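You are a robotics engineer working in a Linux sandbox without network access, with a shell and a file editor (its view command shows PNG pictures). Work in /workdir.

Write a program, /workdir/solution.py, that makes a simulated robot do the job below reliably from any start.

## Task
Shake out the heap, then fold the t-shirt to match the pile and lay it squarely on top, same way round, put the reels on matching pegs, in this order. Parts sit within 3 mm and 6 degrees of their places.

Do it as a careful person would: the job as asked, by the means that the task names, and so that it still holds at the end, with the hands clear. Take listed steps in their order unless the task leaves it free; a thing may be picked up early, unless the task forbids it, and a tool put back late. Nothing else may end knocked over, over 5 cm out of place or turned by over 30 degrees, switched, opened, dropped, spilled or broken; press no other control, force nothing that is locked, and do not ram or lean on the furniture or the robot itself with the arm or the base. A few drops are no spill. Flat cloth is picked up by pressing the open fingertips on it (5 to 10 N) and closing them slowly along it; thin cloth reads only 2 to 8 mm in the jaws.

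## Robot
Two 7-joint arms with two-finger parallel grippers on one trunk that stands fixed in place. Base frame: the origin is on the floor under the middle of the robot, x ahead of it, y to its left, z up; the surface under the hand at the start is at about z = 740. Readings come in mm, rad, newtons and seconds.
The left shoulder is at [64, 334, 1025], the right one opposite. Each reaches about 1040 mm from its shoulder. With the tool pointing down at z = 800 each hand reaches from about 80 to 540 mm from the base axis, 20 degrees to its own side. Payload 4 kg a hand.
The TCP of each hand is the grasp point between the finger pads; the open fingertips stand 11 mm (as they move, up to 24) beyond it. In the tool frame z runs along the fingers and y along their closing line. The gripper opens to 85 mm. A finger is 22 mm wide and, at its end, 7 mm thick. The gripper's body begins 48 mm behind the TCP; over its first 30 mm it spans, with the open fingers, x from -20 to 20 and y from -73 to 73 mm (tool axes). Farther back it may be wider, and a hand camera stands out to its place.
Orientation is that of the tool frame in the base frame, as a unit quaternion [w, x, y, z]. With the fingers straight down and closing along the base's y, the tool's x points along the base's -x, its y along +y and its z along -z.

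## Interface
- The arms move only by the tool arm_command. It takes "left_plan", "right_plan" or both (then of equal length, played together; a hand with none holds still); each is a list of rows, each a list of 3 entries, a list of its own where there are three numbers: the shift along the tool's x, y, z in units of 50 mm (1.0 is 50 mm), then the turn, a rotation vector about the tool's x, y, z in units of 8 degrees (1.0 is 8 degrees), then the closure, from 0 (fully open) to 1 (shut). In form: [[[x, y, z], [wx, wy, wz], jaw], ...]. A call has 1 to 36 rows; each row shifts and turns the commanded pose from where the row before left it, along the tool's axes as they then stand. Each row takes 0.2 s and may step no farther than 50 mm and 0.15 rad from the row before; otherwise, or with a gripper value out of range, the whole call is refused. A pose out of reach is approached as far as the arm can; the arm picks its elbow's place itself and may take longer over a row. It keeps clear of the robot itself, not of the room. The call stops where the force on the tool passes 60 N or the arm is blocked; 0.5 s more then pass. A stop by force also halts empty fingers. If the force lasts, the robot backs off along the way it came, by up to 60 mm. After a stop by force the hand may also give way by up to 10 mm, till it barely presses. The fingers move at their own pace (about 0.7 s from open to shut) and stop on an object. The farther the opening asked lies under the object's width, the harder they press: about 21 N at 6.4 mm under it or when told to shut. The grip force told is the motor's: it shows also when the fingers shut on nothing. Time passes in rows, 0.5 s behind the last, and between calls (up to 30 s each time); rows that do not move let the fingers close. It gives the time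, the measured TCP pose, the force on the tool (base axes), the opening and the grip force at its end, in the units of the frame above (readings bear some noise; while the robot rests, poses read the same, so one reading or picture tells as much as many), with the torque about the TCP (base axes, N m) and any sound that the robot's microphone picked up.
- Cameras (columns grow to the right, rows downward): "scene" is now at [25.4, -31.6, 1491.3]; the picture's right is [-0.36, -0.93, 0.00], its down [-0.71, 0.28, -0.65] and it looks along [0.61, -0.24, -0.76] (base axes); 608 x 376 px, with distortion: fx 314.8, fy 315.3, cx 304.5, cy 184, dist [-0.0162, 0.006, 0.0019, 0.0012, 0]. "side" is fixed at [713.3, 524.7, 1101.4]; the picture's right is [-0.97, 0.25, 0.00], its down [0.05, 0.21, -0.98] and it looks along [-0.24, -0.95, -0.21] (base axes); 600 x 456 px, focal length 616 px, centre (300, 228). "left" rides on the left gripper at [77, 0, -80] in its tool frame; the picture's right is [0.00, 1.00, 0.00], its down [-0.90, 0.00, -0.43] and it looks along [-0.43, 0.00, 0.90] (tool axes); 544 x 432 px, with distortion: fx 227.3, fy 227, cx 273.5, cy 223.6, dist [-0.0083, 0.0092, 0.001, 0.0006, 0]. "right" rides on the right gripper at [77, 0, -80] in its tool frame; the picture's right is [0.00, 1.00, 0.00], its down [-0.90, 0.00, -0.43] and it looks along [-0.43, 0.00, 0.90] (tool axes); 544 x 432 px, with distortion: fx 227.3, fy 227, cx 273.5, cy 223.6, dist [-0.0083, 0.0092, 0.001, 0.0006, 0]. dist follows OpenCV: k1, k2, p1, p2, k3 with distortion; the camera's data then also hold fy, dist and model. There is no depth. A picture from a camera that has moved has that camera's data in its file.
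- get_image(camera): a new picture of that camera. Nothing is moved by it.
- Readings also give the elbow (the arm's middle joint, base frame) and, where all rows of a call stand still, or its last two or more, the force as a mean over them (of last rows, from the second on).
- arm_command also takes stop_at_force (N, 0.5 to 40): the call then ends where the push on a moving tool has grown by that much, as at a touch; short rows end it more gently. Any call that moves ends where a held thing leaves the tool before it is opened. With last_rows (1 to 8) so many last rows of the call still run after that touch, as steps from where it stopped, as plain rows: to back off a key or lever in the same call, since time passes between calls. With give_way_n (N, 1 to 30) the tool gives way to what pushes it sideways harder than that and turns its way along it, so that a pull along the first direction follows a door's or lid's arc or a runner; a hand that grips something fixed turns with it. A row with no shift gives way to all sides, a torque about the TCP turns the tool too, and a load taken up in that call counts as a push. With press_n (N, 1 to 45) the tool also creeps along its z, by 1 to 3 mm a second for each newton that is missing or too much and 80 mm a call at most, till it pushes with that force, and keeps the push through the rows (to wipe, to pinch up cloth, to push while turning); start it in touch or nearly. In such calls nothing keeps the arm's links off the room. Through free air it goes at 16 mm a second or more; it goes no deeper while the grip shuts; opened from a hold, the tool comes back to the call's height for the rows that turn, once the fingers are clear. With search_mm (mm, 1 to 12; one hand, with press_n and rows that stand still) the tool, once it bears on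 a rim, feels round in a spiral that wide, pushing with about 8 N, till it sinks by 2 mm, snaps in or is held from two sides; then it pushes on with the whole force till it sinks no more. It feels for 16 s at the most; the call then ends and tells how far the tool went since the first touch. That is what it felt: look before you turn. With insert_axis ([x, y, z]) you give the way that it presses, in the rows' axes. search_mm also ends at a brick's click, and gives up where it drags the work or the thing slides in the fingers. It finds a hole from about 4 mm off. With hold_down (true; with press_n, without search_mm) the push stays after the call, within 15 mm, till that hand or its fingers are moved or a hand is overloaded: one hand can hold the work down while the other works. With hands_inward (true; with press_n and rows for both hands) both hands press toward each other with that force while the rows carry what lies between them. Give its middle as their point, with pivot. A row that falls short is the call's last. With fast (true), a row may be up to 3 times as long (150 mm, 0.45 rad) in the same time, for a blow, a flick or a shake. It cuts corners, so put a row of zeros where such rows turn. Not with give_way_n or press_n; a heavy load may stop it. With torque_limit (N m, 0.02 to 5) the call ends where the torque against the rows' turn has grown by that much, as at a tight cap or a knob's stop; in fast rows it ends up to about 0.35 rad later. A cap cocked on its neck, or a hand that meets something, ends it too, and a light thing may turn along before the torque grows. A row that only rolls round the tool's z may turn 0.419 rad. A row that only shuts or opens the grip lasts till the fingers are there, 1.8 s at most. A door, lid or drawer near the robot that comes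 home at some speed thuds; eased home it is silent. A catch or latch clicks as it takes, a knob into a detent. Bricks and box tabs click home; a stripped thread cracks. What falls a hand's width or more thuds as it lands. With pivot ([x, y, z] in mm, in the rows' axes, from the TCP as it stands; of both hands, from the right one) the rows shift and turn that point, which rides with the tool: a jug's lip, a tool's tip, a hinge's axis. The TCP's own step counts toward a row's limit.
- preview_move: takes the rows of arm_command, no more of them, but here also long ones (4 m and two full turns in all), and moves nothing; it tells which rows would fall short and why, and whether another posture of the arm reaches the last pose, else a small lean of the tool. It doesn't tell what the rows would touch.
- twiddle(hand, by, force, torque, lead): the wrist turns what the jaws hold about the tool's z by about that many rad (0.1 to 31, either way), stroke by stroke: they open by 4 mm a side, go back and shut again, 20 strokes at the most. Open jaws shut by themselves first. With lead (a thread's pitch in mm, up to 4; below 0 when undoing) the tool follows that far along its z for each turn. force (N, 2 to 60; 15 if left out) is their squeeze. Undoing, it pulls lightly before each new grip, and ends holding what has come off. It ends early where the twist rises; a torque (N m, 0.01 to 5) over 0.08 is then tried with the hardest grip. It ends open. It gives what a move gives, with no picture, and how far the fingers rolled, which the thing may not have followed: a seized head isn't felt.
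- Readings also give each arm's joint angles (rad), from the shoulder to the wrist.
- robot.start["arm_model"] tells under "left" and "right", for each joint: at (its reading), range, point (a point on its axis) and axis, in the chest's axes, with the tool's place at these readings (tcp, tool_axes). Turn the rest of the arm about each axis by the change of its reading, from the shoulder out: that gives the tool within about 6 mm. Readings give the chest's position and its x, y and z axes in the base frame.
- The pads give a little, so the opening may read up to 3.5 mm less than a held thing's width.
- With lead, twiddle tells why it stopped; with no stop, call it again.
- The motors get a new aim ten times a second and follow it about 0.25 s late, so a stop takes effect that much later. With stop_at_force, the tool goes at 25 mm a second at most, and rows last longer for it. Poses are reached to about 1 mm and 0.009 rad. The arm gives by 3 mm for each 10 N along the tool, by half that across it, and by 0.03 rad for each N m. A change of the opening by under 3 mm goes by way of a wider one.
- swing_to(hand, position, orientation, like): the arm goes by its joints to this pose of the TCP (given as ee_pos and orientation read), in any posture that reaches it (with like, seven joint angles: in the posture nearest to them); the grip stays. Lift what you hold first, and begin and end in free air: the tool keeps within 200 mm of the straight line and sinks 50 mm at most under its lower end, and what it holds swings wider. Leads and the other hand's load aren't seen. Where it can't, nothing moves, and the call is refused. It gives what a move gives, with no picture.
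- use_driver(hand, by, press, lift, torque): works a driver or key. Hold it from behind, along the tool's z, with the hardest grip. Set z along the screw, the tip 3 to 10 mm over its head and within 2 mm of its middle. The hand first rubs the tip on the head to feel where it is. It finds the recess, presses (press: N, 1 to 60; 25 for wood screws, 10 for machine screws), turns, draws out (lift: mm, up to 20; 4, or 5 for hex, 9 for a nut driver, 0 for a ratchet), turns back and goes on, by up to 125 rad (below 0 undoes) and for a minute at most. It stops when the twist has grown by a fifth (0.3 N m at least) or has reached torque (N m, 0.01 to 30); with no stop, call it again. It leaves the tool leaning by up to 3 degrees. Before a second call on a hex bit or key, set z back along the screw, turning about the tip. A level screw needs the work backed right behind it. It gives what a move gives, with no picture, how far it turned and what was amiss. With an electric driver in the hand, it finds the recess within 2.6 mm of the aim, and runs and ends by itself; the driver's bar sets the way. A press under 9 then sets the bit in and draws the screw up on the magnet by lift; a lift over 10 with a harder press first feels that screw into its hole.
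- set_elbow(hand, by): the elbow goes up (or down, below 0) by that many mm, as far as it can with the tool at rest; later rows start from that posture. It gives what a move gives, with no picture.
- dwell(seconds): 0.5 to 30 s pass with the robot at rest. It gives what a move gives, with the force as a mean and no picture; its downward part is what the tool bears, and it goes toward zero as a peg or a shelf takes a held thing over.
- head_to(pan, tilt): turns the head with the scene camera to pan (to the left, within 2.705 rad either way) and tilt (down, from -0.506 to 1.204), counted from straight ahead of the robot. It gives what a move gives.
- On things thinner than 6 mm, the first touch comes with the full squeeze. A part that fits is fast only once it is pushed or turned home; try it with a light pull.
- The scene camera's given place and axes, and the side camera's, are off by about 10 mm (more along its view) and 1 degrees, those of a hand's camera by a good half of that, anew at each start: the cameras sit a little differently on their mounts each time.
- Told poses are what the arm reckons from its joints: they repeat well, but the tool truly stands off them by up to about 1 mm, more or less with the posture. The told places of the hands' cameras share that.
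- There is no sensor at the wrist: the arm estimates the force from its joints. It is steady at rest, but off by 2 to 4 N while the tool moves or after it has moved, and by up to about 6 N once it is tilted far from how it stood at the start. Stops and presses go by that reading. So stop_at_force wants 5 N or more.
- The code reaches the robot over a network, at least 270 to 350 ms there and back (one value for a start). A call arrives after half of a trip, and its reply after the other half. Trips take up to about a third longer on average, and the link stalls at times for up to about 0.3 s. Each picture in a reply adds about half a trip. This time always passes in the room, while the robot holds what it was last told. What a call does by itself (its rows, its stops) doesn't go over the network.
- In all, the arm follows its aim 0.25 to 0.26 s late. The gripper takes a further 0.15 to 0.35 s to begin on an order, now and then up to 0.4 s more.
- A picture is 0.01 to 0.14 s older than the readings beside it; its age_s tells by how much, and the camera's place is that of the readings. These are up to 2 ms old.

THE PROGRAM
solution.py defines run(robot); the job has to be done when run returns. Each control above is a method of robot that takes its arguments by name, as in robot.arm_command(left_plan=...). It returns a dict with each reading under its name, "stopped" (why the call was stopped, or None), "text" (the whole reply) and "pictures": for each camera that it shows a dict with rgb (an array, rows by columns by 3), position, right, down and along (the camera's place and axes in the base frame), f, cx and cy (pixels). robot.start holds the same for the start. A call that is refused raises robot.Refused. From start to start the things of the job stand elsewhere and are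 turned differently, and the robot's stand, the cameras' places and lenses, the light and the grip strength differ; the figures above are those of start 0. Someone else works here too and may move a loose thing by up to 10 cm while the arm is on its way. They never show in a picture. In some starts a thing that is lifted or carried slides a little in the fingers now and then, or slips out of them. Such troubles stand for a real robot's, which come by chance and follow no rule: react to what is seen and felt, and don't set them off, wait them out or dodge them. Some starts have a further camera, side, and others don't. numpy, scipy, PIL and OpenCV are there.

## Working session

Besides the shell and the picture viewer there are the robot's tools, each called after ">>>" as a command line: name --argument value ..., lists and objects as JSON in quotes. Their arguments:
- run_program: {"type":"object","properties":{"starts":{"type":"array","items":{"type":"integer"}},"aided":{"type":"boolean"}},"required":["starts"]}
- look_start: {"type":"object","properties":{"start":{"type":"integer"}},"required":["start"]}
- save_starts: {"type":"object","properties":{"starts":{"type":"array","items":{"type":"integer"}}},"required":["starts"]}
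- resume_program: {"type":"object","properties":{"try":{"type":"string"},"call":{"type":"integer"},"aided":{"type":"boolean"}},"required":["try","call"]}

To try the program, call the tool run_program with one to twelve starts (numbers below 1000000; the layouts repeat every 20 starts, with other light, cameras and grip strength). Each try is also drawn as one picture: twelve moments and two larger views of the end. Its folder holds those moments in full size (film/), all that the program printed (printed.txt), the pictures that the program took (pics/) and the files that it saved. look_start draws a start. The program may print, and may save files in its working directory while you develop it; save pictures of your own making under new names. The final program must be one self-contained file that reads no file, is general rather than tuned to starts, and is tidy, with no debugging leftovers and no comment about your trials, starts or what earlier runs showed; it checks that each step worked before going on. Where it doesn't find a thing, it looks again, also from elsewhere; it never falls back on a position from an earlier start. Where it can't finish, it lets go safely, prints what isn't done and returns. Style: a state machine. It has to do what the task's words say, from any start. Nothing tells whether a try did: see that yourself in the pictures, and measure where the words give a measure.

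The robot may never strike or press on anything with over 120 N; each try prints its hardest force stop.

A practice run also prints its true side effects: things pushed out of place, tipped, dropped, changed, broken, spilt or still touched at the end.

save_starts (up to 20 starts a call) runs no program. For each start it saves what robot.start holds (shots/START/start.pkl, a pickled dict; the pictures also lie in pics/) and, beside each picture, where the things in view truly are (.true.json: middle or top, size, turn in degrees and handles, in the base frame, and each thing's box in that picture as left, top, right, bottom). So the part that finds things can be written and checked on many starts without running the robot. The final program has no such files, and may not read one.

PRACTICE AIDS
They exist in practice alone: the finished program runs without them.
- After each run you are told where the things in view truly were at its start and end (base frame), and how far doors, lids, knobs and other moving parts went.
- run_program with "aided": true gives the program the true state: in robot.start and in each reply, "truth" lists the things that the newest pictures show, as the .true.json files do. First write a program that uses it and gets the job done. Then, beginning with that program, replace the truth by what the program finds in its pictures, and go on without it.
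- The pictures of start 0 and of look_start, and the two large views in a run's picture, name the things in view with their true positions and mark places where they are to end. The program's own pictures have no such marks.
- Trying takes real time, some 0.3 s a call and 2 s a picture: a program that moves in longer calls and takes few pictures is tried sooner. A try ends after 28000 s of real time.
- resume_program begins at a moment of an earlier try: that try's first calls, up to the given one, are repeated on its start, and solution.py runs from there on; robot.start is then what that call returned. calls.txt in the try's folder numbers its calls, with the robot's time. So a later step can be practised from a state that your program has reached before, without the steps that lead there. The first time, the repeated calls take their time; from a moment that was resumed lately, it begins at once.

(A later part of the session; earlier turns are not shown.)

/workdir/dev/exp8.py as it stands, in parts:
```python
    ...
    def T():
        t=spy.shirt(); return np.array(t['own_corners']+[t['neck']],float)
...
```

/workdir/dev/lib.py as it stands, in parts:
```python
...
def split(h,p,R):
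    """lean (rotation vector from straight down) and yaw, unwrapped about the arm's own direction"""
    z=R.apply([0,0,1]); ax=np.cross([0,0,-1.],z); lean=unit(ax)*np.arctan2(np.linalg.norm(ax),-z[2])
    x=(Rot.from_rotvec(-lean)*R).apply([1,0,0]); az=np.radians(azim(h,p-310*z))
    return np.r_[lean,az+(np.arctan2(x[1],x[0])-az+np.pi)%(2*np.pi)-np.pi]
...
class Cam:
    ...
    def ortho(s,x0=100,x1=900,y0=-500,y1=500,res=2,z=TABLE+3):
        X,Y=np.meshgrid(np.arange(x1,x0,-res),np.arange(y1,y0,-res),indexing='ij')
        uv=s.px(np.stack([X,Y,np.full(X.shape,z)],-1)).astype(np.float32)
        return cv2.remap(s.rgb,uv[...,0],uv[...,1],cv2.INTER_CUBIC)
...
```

View /workdir/v/a.png

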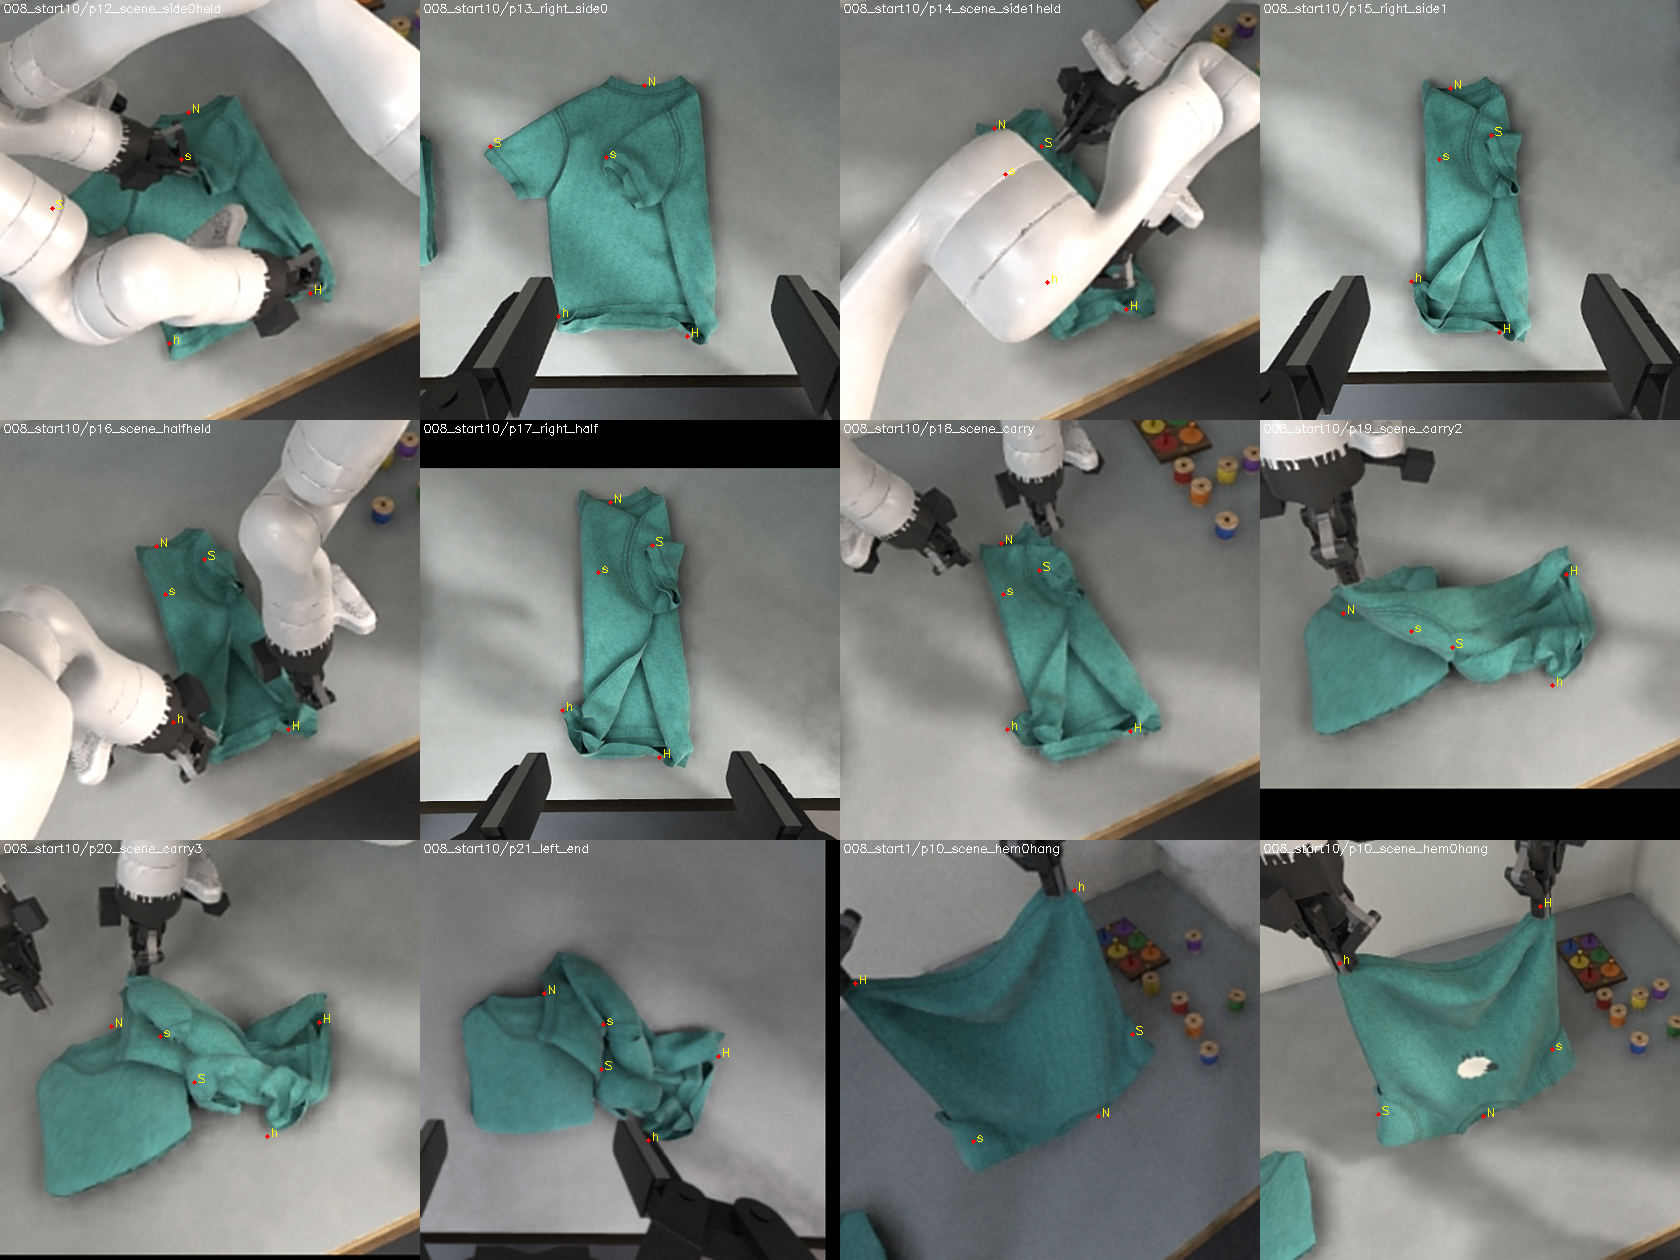

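```bash
cd /workdir; for s in {0..11}; do echo == $s; grep -E "reach|meet|left the|blocked|sound|REFUSED|stopped" runs/008_start$s/log.txt | grep -v "pinch.*: F" | cut -c1-330; done; sed -n 12,45p runs/008_start5/log.txt | cut -c1-200
```

```text
== 0
== 1
== 2
== 3
#58 t=129.5 R1851 pinch<spread l:231,12,781 w42.5 F1,1,0 r:266,-264,802 w42.5 F1,-2,1  right hand out of reach, approached as far as the arm can: row 9 (row 9: joint 1, 7 at its end (1 is at the shoulder); short by 24.0 mm and 0.0 rad) | 256,-258,744 229,14,749 526,48,762 571,-243,763 614,-79,742 o0.92 z766
#59 t=130.7 R1853 pinch<spread r:265,-263,795 w42.5 F1,0,-1  right hand out of reach, approached as far as the arm can: row 1 (row 1: joint 1, 7 at its end (1 is at the shoulder); short by 9.0 mm and 0.017 rad) | 256,-258,744 229,14,749 526,48,762 571,-243,763 614,-79,742 o0.92 z766
== 4
#41 t=87.5 R1191 release<<module> l:264,138,774 w40.5 F0,0,0 r:272,-338,772 w40.5 F-1,1,-1 stopped in row 3 (right hand): the arm was blocked (upper arm on something outside); the c | 274,-328,743 412,-142,759 266,128,756 511,-205,744 431,15,742 o0.65 z768
#71 t=150.3 R2072 pinch<spread r:273,-251,780 w42.2 F-1,1,0  right hand out of reach, approached as far as the arm can: row 1 (row 1: joint 1, 7 at its end (1 is at the shoulder); short by 9.0 mm and 0.017 rad) | 265,-248,753 232,12,749 544,80,757 574,-241,756 615,-65,743 o0.91 z765
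== 5
#41 t=90.0 R1316 release<<module> l:266,124,774 w40.0 F-1,0,1 r:270,-323,774 w40.0 F1,0,0 stopped in row 3 (right hand): the arm was blocked (upper arm on something outside); the c | 273,146,746 317,-95,755 253,-287,750 370,-105,751 306,-233,742 o0.3 z775
#62 t=139.8 R2746 spread<<module> l:428,143,1093 w0.0 F-1,-5,2 r:436,-56,1098 w4.8 F2,-1,-2 stopped in row 11 (left hand): the held thing left the tool; the commanded pose is now the | 392,88,1021 360,-35,966 405,-109,955 430,58,835 455,-107,925 o0.17 z1108
== 6
== 7
== 8
#48 t=108.2 R1311 pinch<spread l:260,118,769 w2.3 F2,0,0 r:541,-200,767 w2.3 F-1,0,2 stopped in row 2 (left hand): the held thing left the tool; the commanded pose is now the  | 371,-128,742 270,-326,747 540,-201,745 254,113,755 448,12,742 o0.76 z769
#64 t=145.7 R2101 spread<<module> l:520,6,856 w1.6 F2,0,0 r:521,-225,857 w2.9 F1,-1,0 stopped in row 17 (right hand): the force on the tool passed its limit at 60 N (the readin | 528,0,823 521,-225,840 260,-300,741 248,57,741 231,-143,742 o0.82 z849
== 9
#41 t=87.4 R1127 release<<module> l:265,126,774 w40.0 F-1,2,-1 r:272,-321,773 w40.3 F0,1,2 stopped in row 3 (right hand): the arm was blocked (upper arm on something outside); the c | 510,48,742 512,-241,746 264,-317,751 270,118,748 336,-101,747 o0.73 z763
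#58 t=131.7 R1605 pinch<spread l:614,-148,906 w41.9 F-2,0,0 r:440,-275,895 w42.5 F0,1,0  left hand out of reach, approached as far as the arm can: row 7 (row 7: joint 4 at its end (1 is at the shoulder); short by 76.0 mm and 0.262 rad) | 440,-276,741 642,-226,745 447,-326,741 430,-142,741 270,-284,761 o0.43 z785
#60 t=140.2 R1715 pinch<spread l:616,-154,886 w41.9 F-2,2,-2  left hand out of reach, approached as far as the arm can: row 1 (row 1: joint 4 at its end (1 is at the shoulder); short by 22.0 mm and 0.035 rad) | 440,-275,741 640,-232,744 447,-326,741 430,-142,741 275,-287,759 o0.43 z784
== 10
#39 t=86.8 R1200 <module><_run_code l:274,122,774 w1.4 F0,0,0 r:284,-323,778 w2.5 F-1,1,0 stopped in row 14 (right hand): the arm was blocked (upper arm on something outside); the  | 523,-262,753 535,21,742 276,124,744 283,-317,759 338,-109,748 o0.72 z768
#41 t=90.8 R1267 release<<module> l:266,143,775 w40.3 F0,-1,-1 r:276,-337,780 w40.3 F-1,1,0 stopped in row 4 (right hand): the arm was blocked (upper arm on something outside); the c | 524,-263,751 532,22,742 275,112,753 282,-323,762 338,-112,746 o0.73 z765
#75 t=162.3 R2337 release<<module> l:302,-124,780 w30.2 F0,2,-3 r:501,-169,780 w29.9 F-1,0,0 stopped in row 3 (right hand): the arm was blocked (upper arm on something outside); the c | 249,-148,765 316,-60,780 522,-139,771 492,-67,763 594,-79,742 o0.4 z780
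#94 t=208.3 R2845 <module><_run_code l:578,-25,815 w0.0 F1,-3,4 r:586,-148,817 w2.2 F1,2,4 stopped in row 3 (left hand): the held thing left the tool; the commanded pose is now the  | 269,-156,756 335,-18,752 534,-128,776 521,-71,762 620,-95,750 o0.41 z799
#101 t=221.4 R3025 release<<module> l:610,358,899 w49.7 F1,0,1 r:611,226,950 w50.4 F-1,0,0  left hand out of reach, approached as far as the arm can: row 4 (row 4: joint 6 at its end (1 is at the shoulder); short by 62.0 mm and 0.0 rad) right hand out of reach, approached as far as the arm can: row 4 (row 4: joint 4 at its end (
== 11
#12 t=20.1 R24 <module><_run_code r:472,110,1001 w85.3 F1,1,0  | 661,-102,742 570,-90,742 490,-61,743 604,-196,744 461,-162,749 o0.22 z852
#13 p06_right_pile.pkl
#14 t=23.0 R27 rest<<module> r:330,-431,1004 w85.3 F0,-1,-1  | 661,-102,742 570,-90,742 490,-61,743 604,-196,744 461,-162,749 o0.22 z852
#15 t=27.3 R47 <module><_run_code l:564,-126,794 w85.3 F0,-1,0  | 661,-102,742 570,-90,742 490,-61,743 604,-196,744 461,-162,749 o0.22 z835
#16 t=30.3 R96 set_opening<<module> l:563,-126,794 w7.6 F0,0,1  | 662,-103,742 570,-88,745 476,-63,745 603,-194,742 458,-174,750 o0.21 z832
#17 t=33.5 R171 strip<<module> l:613,-158,1149 w7.1 F-1,0,0  | 720,-170,1033 668,-180,1101 565,-125,938 607,-224,960 639,-174,974 o0.13 z1190
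#18 t=37.0 R239 shake<strip l:613,-158,1149 w7.1 F-1,0,-1  | 717,-173,1028 669,-181,1100 566,-127,938 614,-227,959 639,-173,974 o0.13 z1189
#19 t=40.6 R322 strip<<module> l:321,-29,795 w7.1 F1,1,4  | 484,-52,742 379,-50,765 341,-32,741 451,-103,741 396,-65,745 o0.19 z833
#20 t=42.4 R363 set_opening<release l:320,-28,795 w70.4 F-1,0,1  | 485,-51,742 385,-50,763 341,-32,741 451,-103,741 397,-65,746 o0.19 z837
#21 t=44.0 R394 release<<module> l:321,-29,945 w70.4 F0,0,1  | 485,-51,742 385,-50,763 341,-32,741 451,-103,741 396,-65,746 o0.2 z838
#22 t=46.7 R410 look<<module> l:330,428,1007 w70.4 F1,0,1  | 485,-51,742 385,-50,763 341,-32,741 451,-103,741 396,-65,746 o0.2 z838
#23 t=48.2 R411 look<<module> r:397,-110,1038 w85.3 F1,0,-1  | 485,-51,742 385,-50,763 341,-32,741 451,-103,741 396,-65,746 o0.2 z838
#24 p07_right_strip1.pkl
#25 t=50.8 R417 rest<<module> r:331,-429,1001 w85.3 F0,0,1  | 485,-51,742 385,-50,763 341,-32,741 451,-103,741 396,-65,746 o0.2 z838
plan 0.0 [{'l': [0, 0, -83]}, {'l': [0, 0, -83]}]
#26 t=54.0 R441 pinch<<module> l:485,-49,779 w42.4 F1,1,0  | 485,-51,742 385,-50,763 341,-32,741 451,-103,741 396,-65,746 o0.2 z838
#27 t=55.9 R484 pinch<<module> l:485,-51,766 w42.4 F1,-2,2 stopped in row 3 (left hand): F by as much as was asked; the c | 487,-55,742 385,-50,763 341,-32,741 451,-102,741 396,-65,746 o0.19 z838
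#28 t=57.5 R525 pinch<<module> l:485,-51,767 w0.0 F0,1,2  | 490,-51,741 391,-51,762 343,-32,741 464,-101,741 400,-66,746 o0.2 z838
#29 t=59.9 R585 strip<<module> l:611,-241,1244 w0.0 F0,-1,0  | 617,-251,1217 692,-386,1000 733,-285,776 650,-414,942 615,-350,817 o0.15 z1225
#30 t=63.1 R644 shake<strip l:610,-240,1244 w0.0 F0,-2,-1  | 616,-250,1218 680,-207,957 619,-203,760 648,-280,901 614,-296,807 o0.12 z1225
#31 t=67.5 R739 strip<<module> l:259,109,796 w0.0 F1,-1,2  | 255,121,769 480,-13,742 552,-154,772 481,-88,770 494,-206,760 o0.38 z775
#32 t=70.1 R793 <module><_run_code r:472,-221,983 w85.3 F1,0,0  | 255,121,768 480,-13,742 552,-154,772 481,-88,770 494,-206,760 o0.38 z775
#33 p08_right_strip2.pkl
plan 0.0 [{'r': [0, 0, 49]}, {'r': [0, 0, 49]}]
#34 t=72.5 R845 pinch<<module> r:551,-152,780 w42.0 F0,0,2  | 255,121,768 480,-13,742 553,-155,766 481,-88,770 494,-206,759 o0.38 z775
#35 t=74.2 R889 pinch<<module> r:551,-154,767 w42.0 F-2,0,4 stopped in row 3 (right hand): F by as much as was asked; the  | 255,121,768 480,-13,742 554,-161,756 481,-88,770 494,-206,759 o0.38 z775
#36 t=76.2 R951 pinch<<module> r:550,-154,769 w5.2 F0,0,3  | 255,120,769 484,-13,742 549,-158,754 485,-88,770 498,-206,760 o0.37 z776
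#37 t=79.3 R1042 <module><_run_code l:520,109,1074 w0.0 F2,-1,1 r:521,-308,1073 w4.3 F1,1,1  | 515,115,1043 533,-150,995 519,-312,1058 554,-162,946 477,-284,967 o0.22 z1076
#38 t=82.6 R1129 shake<<module> l:520,109,1072 w0.0 F1,-2,1 r:521,-309,1073 w4.3 F0,1,1  | 515,114,1042 535,-151,993 519,-312,1058 560,-163,946 482,-284,960 o0.22 z1075
#39 t=86.3 R1217 <module><_run_code l:271,110,774 w0.0 F0,0,0 r:276,-316,773 w4.1 F0,2,1  | 266,116,743 320,-149,757 270,-316,759 373,-160,752 314,-287,742 o0.29 z776
#40 t=87.9 R1263 set_opening<release l:271,110,774 w40.0 F1,-1,0 r:276,-316,774 w40.0 F0,0,2  | 279,128,747 316,-138,756 273,-321,755 370,-148,752 312,-276,741 o0.3 z776
#41 t=90.0 R1316 release<<module> l:266,124,774 w40.0 F-1,0,1 r:270,-323,774 w40.0 F1,0,0 stopped in row 3 (right hand): the arm was blocked (upper arm on something outside); the c | 273,146,746 317,-
#42 t=92.4 R1372 look<<module> l:329,431,1004 w40.0 F0,1,2  | 313,451,975 338,362,756 261,175,750 389,347,749 316,228,742 o0.25 z983
#43 t=94.8 R1429 look<<module> r:366,-99,1038 w85.3 F2,-1,2  | 313,450,975 338,362,755 261,175,750 389,346,748 316,228,742 o0.25 z983
```

```bash
cd /workdir; head -c 900 runs/008_start10/calls.txt; python3 - <<'E'
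import pickle,glob,numpy as np
for s in (10,4,8):
  for f in sorted(glob.glob(f'runs/008_start{s}/p*.pkl')):
    r=pickle.load(open(f,'rb'))['r']
    print(f[9:-4].ljust(30),*[f"{h[0]} {np.round(r[h+'_ee_pos']).astype(int)} e{np.round(r[h+'_elbow']).astype(int)} q{np.round(np.degrees(r[h+'_joint angles'])).astype(int)}".replace('  ',' ').replace('  ',' ') for h in (('right','left') if s==10 else ('right',))])
E
sed -n '/#6[0-6] /p' runs/008_start8/log.txt | cut -c1-400
```

```text
1 4.0 s arm_command
2 5.6 s arm_command
3 6.0 s get_image
4 8.5 s arm_command
5 8.9 s get_image
6 11.8 s arm_command
7 12.2 s get_image
8 14.7 s arm_command
9 15.0 s get_image
10 17.1 s arm_command
11 17.5 s get_image
12 19.2 s arm_command
13 19.6 s get_image
14 22.3 s arm_command
15 25.4 s arm_command
16 29.8 s arm_command
17 32.1 s arm_command
18 34.9 s arm_command
19 38.6 s arm_command
20 40.5 s arm_command
21 42.1 s arm_command
22 43.9 s arm_command
23 46.2 s arm_command
24 46.5 s get_image
25 49.0 s arm_command
26 52.0 s arm_command
27 53.9 s arm_command
28 55.2 s arm_command
29 58.8 s arm_command
30 62.7 s arm_command
31 67.0 s arm_command
32 69.0 s arm_command
33 69.3 s get_image
34 72.3 s arm_command
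35 74.2 s arm_command
36 76.0 s arm_command
37 78.5 s arm_command
38 81.3 s arm_command
39 86.8 s arm_command
40 88.5 s arm_command
41 90.8 s arm_command
42 92.8 s arm_command
43 95.start10/p01_right_c0           r [ 576 -468 984] e[ 284 -390 1376] q[ -14 34 3 72 -2 75 -114] l [ 330 429 1004] e[ 61 337 1446] q[ 24 -1 44 116 1 65 0]
start10/p02_right_c1           r [ 506 -466 902] e[ 170 -452 1412] q[-46 23 -39 121 52 23 -53] l [ 330 429 1004] e[ 61 337 1446] q[ 24 -1 44 116 1 65 0]
start10/p03_right_c2           r [ 594 -469 904] e[ 312 -611 1212] q[-47 64 -82 75 63 89 44] l [ 330 429 1004] e[ 61 337 1446] q[ 24 -1 44 116 1 65 0]
start10/p04_right_c3           r [ 478 -465 1023] e[ 85 -389 1441] q[-60 9 -49 109 14 44 -16] l [ 330 429 1004] e[ 61 337 1446] q[ 24 -1 44 116 1 65 0]
start10/p05_right_heap         r [ 486 -117 1037] e[ 190 -354 1424] q[ -7 19 -55 98 36 59 -59] l [ 330 429 1004] e[ 61 337 1446] q[ 24 -1 44 116 1 65 0]
start10/p06_right_pile         r [ 476 110 1002] e[ 331 -321 1347] q[ 4 41 -67 90 50 47 -23] l [ 330 429 1004] e[ 61 337 1446] q[ 24 -1 44 116 1 65 0]
start10/p07_right_strip1       r [ 396 -111 1038] e[ 36 -270 1441] q[ -81 -8 -115 108 7 51 -39] l [ 328 430 1004] e[ 59 338 1446] q[ 22 -1 42 116 1 65 -1]
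start10/p08_right_strip2       r [ 471 -219 983] e[ 171 -417 1421] q[-34 20 -69 112 40 49 -54] l [261 109 793] e[ 174 173 1398] q[ 56 27 11 133 -15 20 15]
start10/p09_right_diag         r [ 366 -100 1038] e[ 111 -356 1442] q[-17 9 -74 110 31 59 -70] l [ 330 430 1005] e[ 56 342 1445] q[ 33 -2 52 116 2 65 -1]
start10/p10_scene_hem0hang     r [ 469 -216 1173] e[ 266 -433 1377] q[-24 34 -85 63 36 109 -1] l [ 468 14 1172] e[ 175 178 1400] q[55 27 29 51 -9 99 14]
start10/p11_right_hem0         r [ 401 -106 1038] e[ 151 -368 1434] q[-17 14 -74 107 37 60 -71] l [ 331 429 1006] e[ 56 349 1445] q[ 50 -3 69 116 4 66 -3]
start10/p12_scene_side0held    r [490 -62 773] e[ 401 -143 1186] q[ 30 68 -38 67 54 92 -72] l [ 268 -154 772] e[ 364 173 1270] q[ 29 55 -45 124 -38 -29 -11]
start10/p13_right_side0        r [ 413 -107 1037] e[ 140 -354 1437] q[-11 12 -64 106 34 58 -67] l [ 331 430 1005] e[ 62 336 1446] q[ 6 0 27 115 0 65 0]
start10/p14_scene_side1held    r [ 504 -166 778] e[ 341 -643 1027] q[-47 91 -83 102 58 50 52] l [ 301 -107 779] e[ 194 -41 1170] q[71 69 14 48 -3 98 26]
start10/p15_right_side1        r [ 413 -107 1038] e[ 106 -327 1443] q[ 12 7 -35 107 24 54 -58] l [ 331 429 1004] e[ 58 344 1445] q[ 44 -2 64 116 2 65 -1]
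start10/p16_scene_halfheld     r [ 277 -177 788] e[ 252 -259 1392] q[ 22 29 -12 133 6 24 -125] l [269 -43 787] e[ 113 53 1337] q[ 81 41 45 126 -85 45 -64]
start10/p17_right_half         r [ 313 -110 967] e[ 77 -328 1445] q[ 29 3 -29 125 28 45 -77] l [ 331 429 1004] e[ 47 543 1387] q[ 84 -31 74 116 31 76 -41]
start10/p18_scene_carry        r [ 586 -148 817] e[ 345 -260 1326] q[ 15 44 -7 86 7 46 -111] l [578 -25 815] e[ 426 345 1233] q[ 175 -61 125 83 39 43 -144]
start10/p19_scene_carry2       r [412 213 987] e[ 311 -107 1278] q[ 43 53 -15 39 -10 89 -137] l [406 345 992] e[ 267 530 1332] q[ 133 -44 112 87 22 97 -120]
start10/p20_scene_carry3       r [598 225 812] e[ 402 -126 1162] q[ 32 71 -18 34 -9 63 -118] l [596 357 810] e[ 451 442 1133] q[ 162 -76 128 40 42 108 -108]
start10/p21_left_end           r [ 331 -430 1004] e[ 61 -337 1446] q[-32 1 -12 114 0 65 0] l [407 283 993] e[ 19 266 1439] q[135 10 135 127 -10 37 6]
start10/p22_scene_end          r [ 331 -430 1004] e[ 60 -337 1446] q[-32 1 -12 114 0 65 0] l [ 330 430 1004] e[ 71 314 1445] q[117 1 143 115 -1 65 6]
start4/p01_right_c0            r [ 561 -467 985] e[ 275 -373 1384] q[ -10 31 9 76 -5 73 -111]
start4/p02_right_c1            r [ 493 -461 901] e[ 165 -431 1419] q[-41 21 -32 123 45 20 -47]
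start4/p03_right_c2            r [ 581 -465 905] e[ 300 -606 1233] q[-47 61 -78 78 59 86 44]
start4/p04_right_c3            r [ 463 -463 1022] e[ 74 -368 1444] q[-60 6 -46 111 10 42 -11]
start4/p05_right_heap          r [ 487 -118 1038] e[ 189 -357 1424] q[ -8 19 -56 99 37 58 -60]
start4/p06_right_pile          r [ 472 110 1002] e[ 332 -320 1346] q[ 4 41 -68 90 50 47 -22]
start4/p07_right_strip1        r [ 395 -110 1037] e[ 36 -264 1440] q[ -82 -9 -116 108 7 51 -39]
start4/p08_right_strip2        r [ 472 -219 983] e[ 171 -417 1421] q[-34 20 -69 113 40 48 -55]
start4/p09_right_diag          r [ 365 -99 1038] e[ 109 -354 1442] q[-16 8 -73 110 31 59 -70]
start4/p10_scene_sleeveshang   r [ 469 -298 1103] e[ 201 -465 1398] q[-41 28 -75 80 28 92 -25]
start4/p11_right_sleeves       r [ 347 -96 1037] e[ 25 -299 1443] q[ -58 -5 -103 111 13 53 -52]
start4/p12_scene_hem0hang      r [ 469 -215 1174] e[ 161 -216 1418] q[-138 -20 -131 63 -15 102 46]
start4/p13_right_hem0          r [ 411 -94 1037] e[ -9 -135 1392] q[-74 -28 -87 105 -26 56 -7]
start4/p14_scene_hem1hang      r [ 470 -216 1175] e[ 161 -218 1418] q[-138 -20 -132 63 -15 102 136]
start4/p15_right_hem1          r [ 423 18 1038] e[ 9 -75 1356] q[-81 -37 -99 89 -30 64 -18]
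start8/p01_right_c0            r [ 586 -452 984] e[ 315 -310 1359] q[ 6 37 36 71 -21 79 -101]
start8/p02_right_c1            r [ 517 -448 902] e[ 188 -395 1420] q[-25 20 -16 120 33 18 -39]
start8/p03_right_c2            r [ 606 -452 904] e[ 314 -550 1278] q[-40 54 -59 73 45 77 52]
start8/p04_right_c3            r [ 488 -448 1023] e[ 102 -343 1443] q[-11 6 4 109 3 43 -8]
start8/p05_right_heap          r [ 484 -123 1037] e[ 139 -305 1437] q[ 21 12 -15 100 20 53 -45]
start8/p06_right_pile          r [ 473 110 1001] e[ 247 -270 1397] q[ 20 28 -34 92 15 36 4]
start8/p07_right_strip1        r [ 395 -111 1038] e[ 93 -336 1444] q[ 3 5 -45 109 24 54 -58]
start8/p08_right_strip2        r [ 472 -219 983] e[ 128 -336 1440] q[ -1 10 -23 113 17 41 -34]
start8/p09_right_diag          r [ 367 -101 1038] e[ -43 -181 1405] q[-59 -25 -80 110 -19 54 -17]
start8/p10_scene_sleeveshang   r [ 470 -298 1104] e[ 183 -172 1395] q[-132 -28 -103 79 -27 94 31]
start8/p11_right_sleeves       r [ 350 -100 1038] e[ -79 -105 1352] q[-60 -38 -68 112 -36 64 1]
start8/p12_scene_hem0hang      r [ 469 -216 1173] e[ 167 -182 1404] q[-131 -25 -114 63 -23 105 53]
start8/p13_right_hem0          r [ 336 -126 1038] e[ -81 -193 1397] q[-47 -27 -67 116 -20 55 -14]
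start8/p14_scene_hem1hang      r [ 472 -217 1173] e[ 166 -200 1411] q[-134 -23 -124 63 -19 103 49]
start8/p15_right_hem1          r [ 430 -108 1038] e[ 10 -146 1400] q[-78 -26 -91 105 -25 55 -7]
#60 t=135.8 R1679 pinch<spread r:538,-244,764 w42.5 F0,0,4 stopped in row 3 (right hand): F by as much as was asked; the  | 539,43,742 537,-245,750 245,-299,751 247,102,752 350,-96,746 o0.72 z770
#61 t=137.5 R1721 pinch<spread l:539,41,766 w1.6 F0,-2,0 r:537,-243,766 w2.9 F-1,3,5  | 538,42,741 537,-243,750 266,-307,751 263,98,752 362,-101,746 o0.72 z770
#62 t=140.3 R1833 spread<<module> l:466,13,1173 w1.6 F2,1,-2 r:469,-216,1173 w2.9 F0,-1,-1  | 480,4,1146 470,-217,1156 456,-294,851 501,39,825 439,-131,776 o0.2 z1165
#63 p12_scene_hem0hang.pkl
#64 t=145.7 R2101 spread<<module> l:520,6,856 w1.6 F2,0,0 r:521,-225,857 w2.9 F1,-1,0 stopped in row 17 (right hand): the force on the tool passed its limit at 60 N (the readin | 528,0,823 521,-225,840 260,-300,741 248,57,741 231,-143,742 o0.82 z849
#65 t=148.2 R2173 set_opening<release l:520,6,856 w40.3 F1,-1,-1 r:521,-227,857 w39.6 F1,-1,1  | 541,5,758 558,-255,752 263,-300,741 255,60,741 231,-143,742 o0.88 z770
#66 t=150.1 R2178 release<spread l:541,20,1006 w40.3 F2,0,0 r:543,-239,1007 w39.6 F1,0,0  | 541,5,758 558,-255,752 263,-300,741 255,60,741 231,-143,742 o0.88 z770
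```

View /workdir/runs/008_start8/film.png

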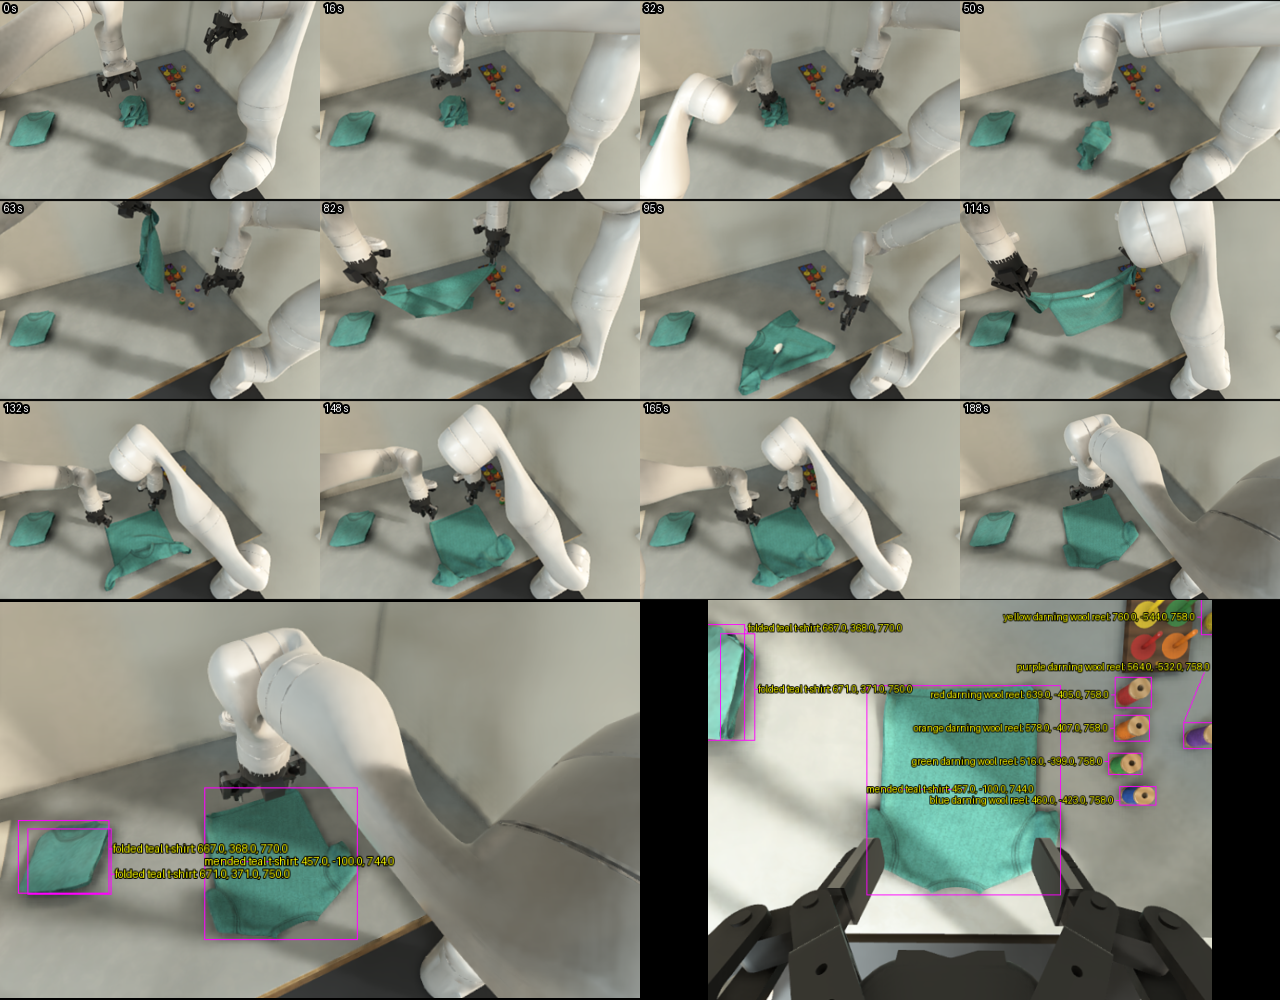

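```bash
cd /workdir; cat > /tmp/t.py <<'E'
import sys,glob; sys.path.insert(0,'/workdir/dev')
from lib import *
rows=[]
for s in range(12):
    row=[]
    for f in sorted(glob.glob(f'runs/008_start{s}/p0[1-4]*.pkl')):
        d=pickle.load(open(f,'rb')); c=Cam(d['pic'])
        if 'c0' in f: T={t['name'].split()[0]:t for t in d['truth'] if 'reel' in t['name']}
        for n in ('red','orange','yellow','blue'):
            x,y=T[n]['centre'][:2]; row.append(c.ortho(x-35,x+35,y-35,y+35,0.7,776)[:100,:100,::-1])
    rows.append(np.hstack(row))
cv2.imwrite('v/a.png',np.vstack(rows))
E
python3 /tmp/t.py
```

```text
(no output)
```

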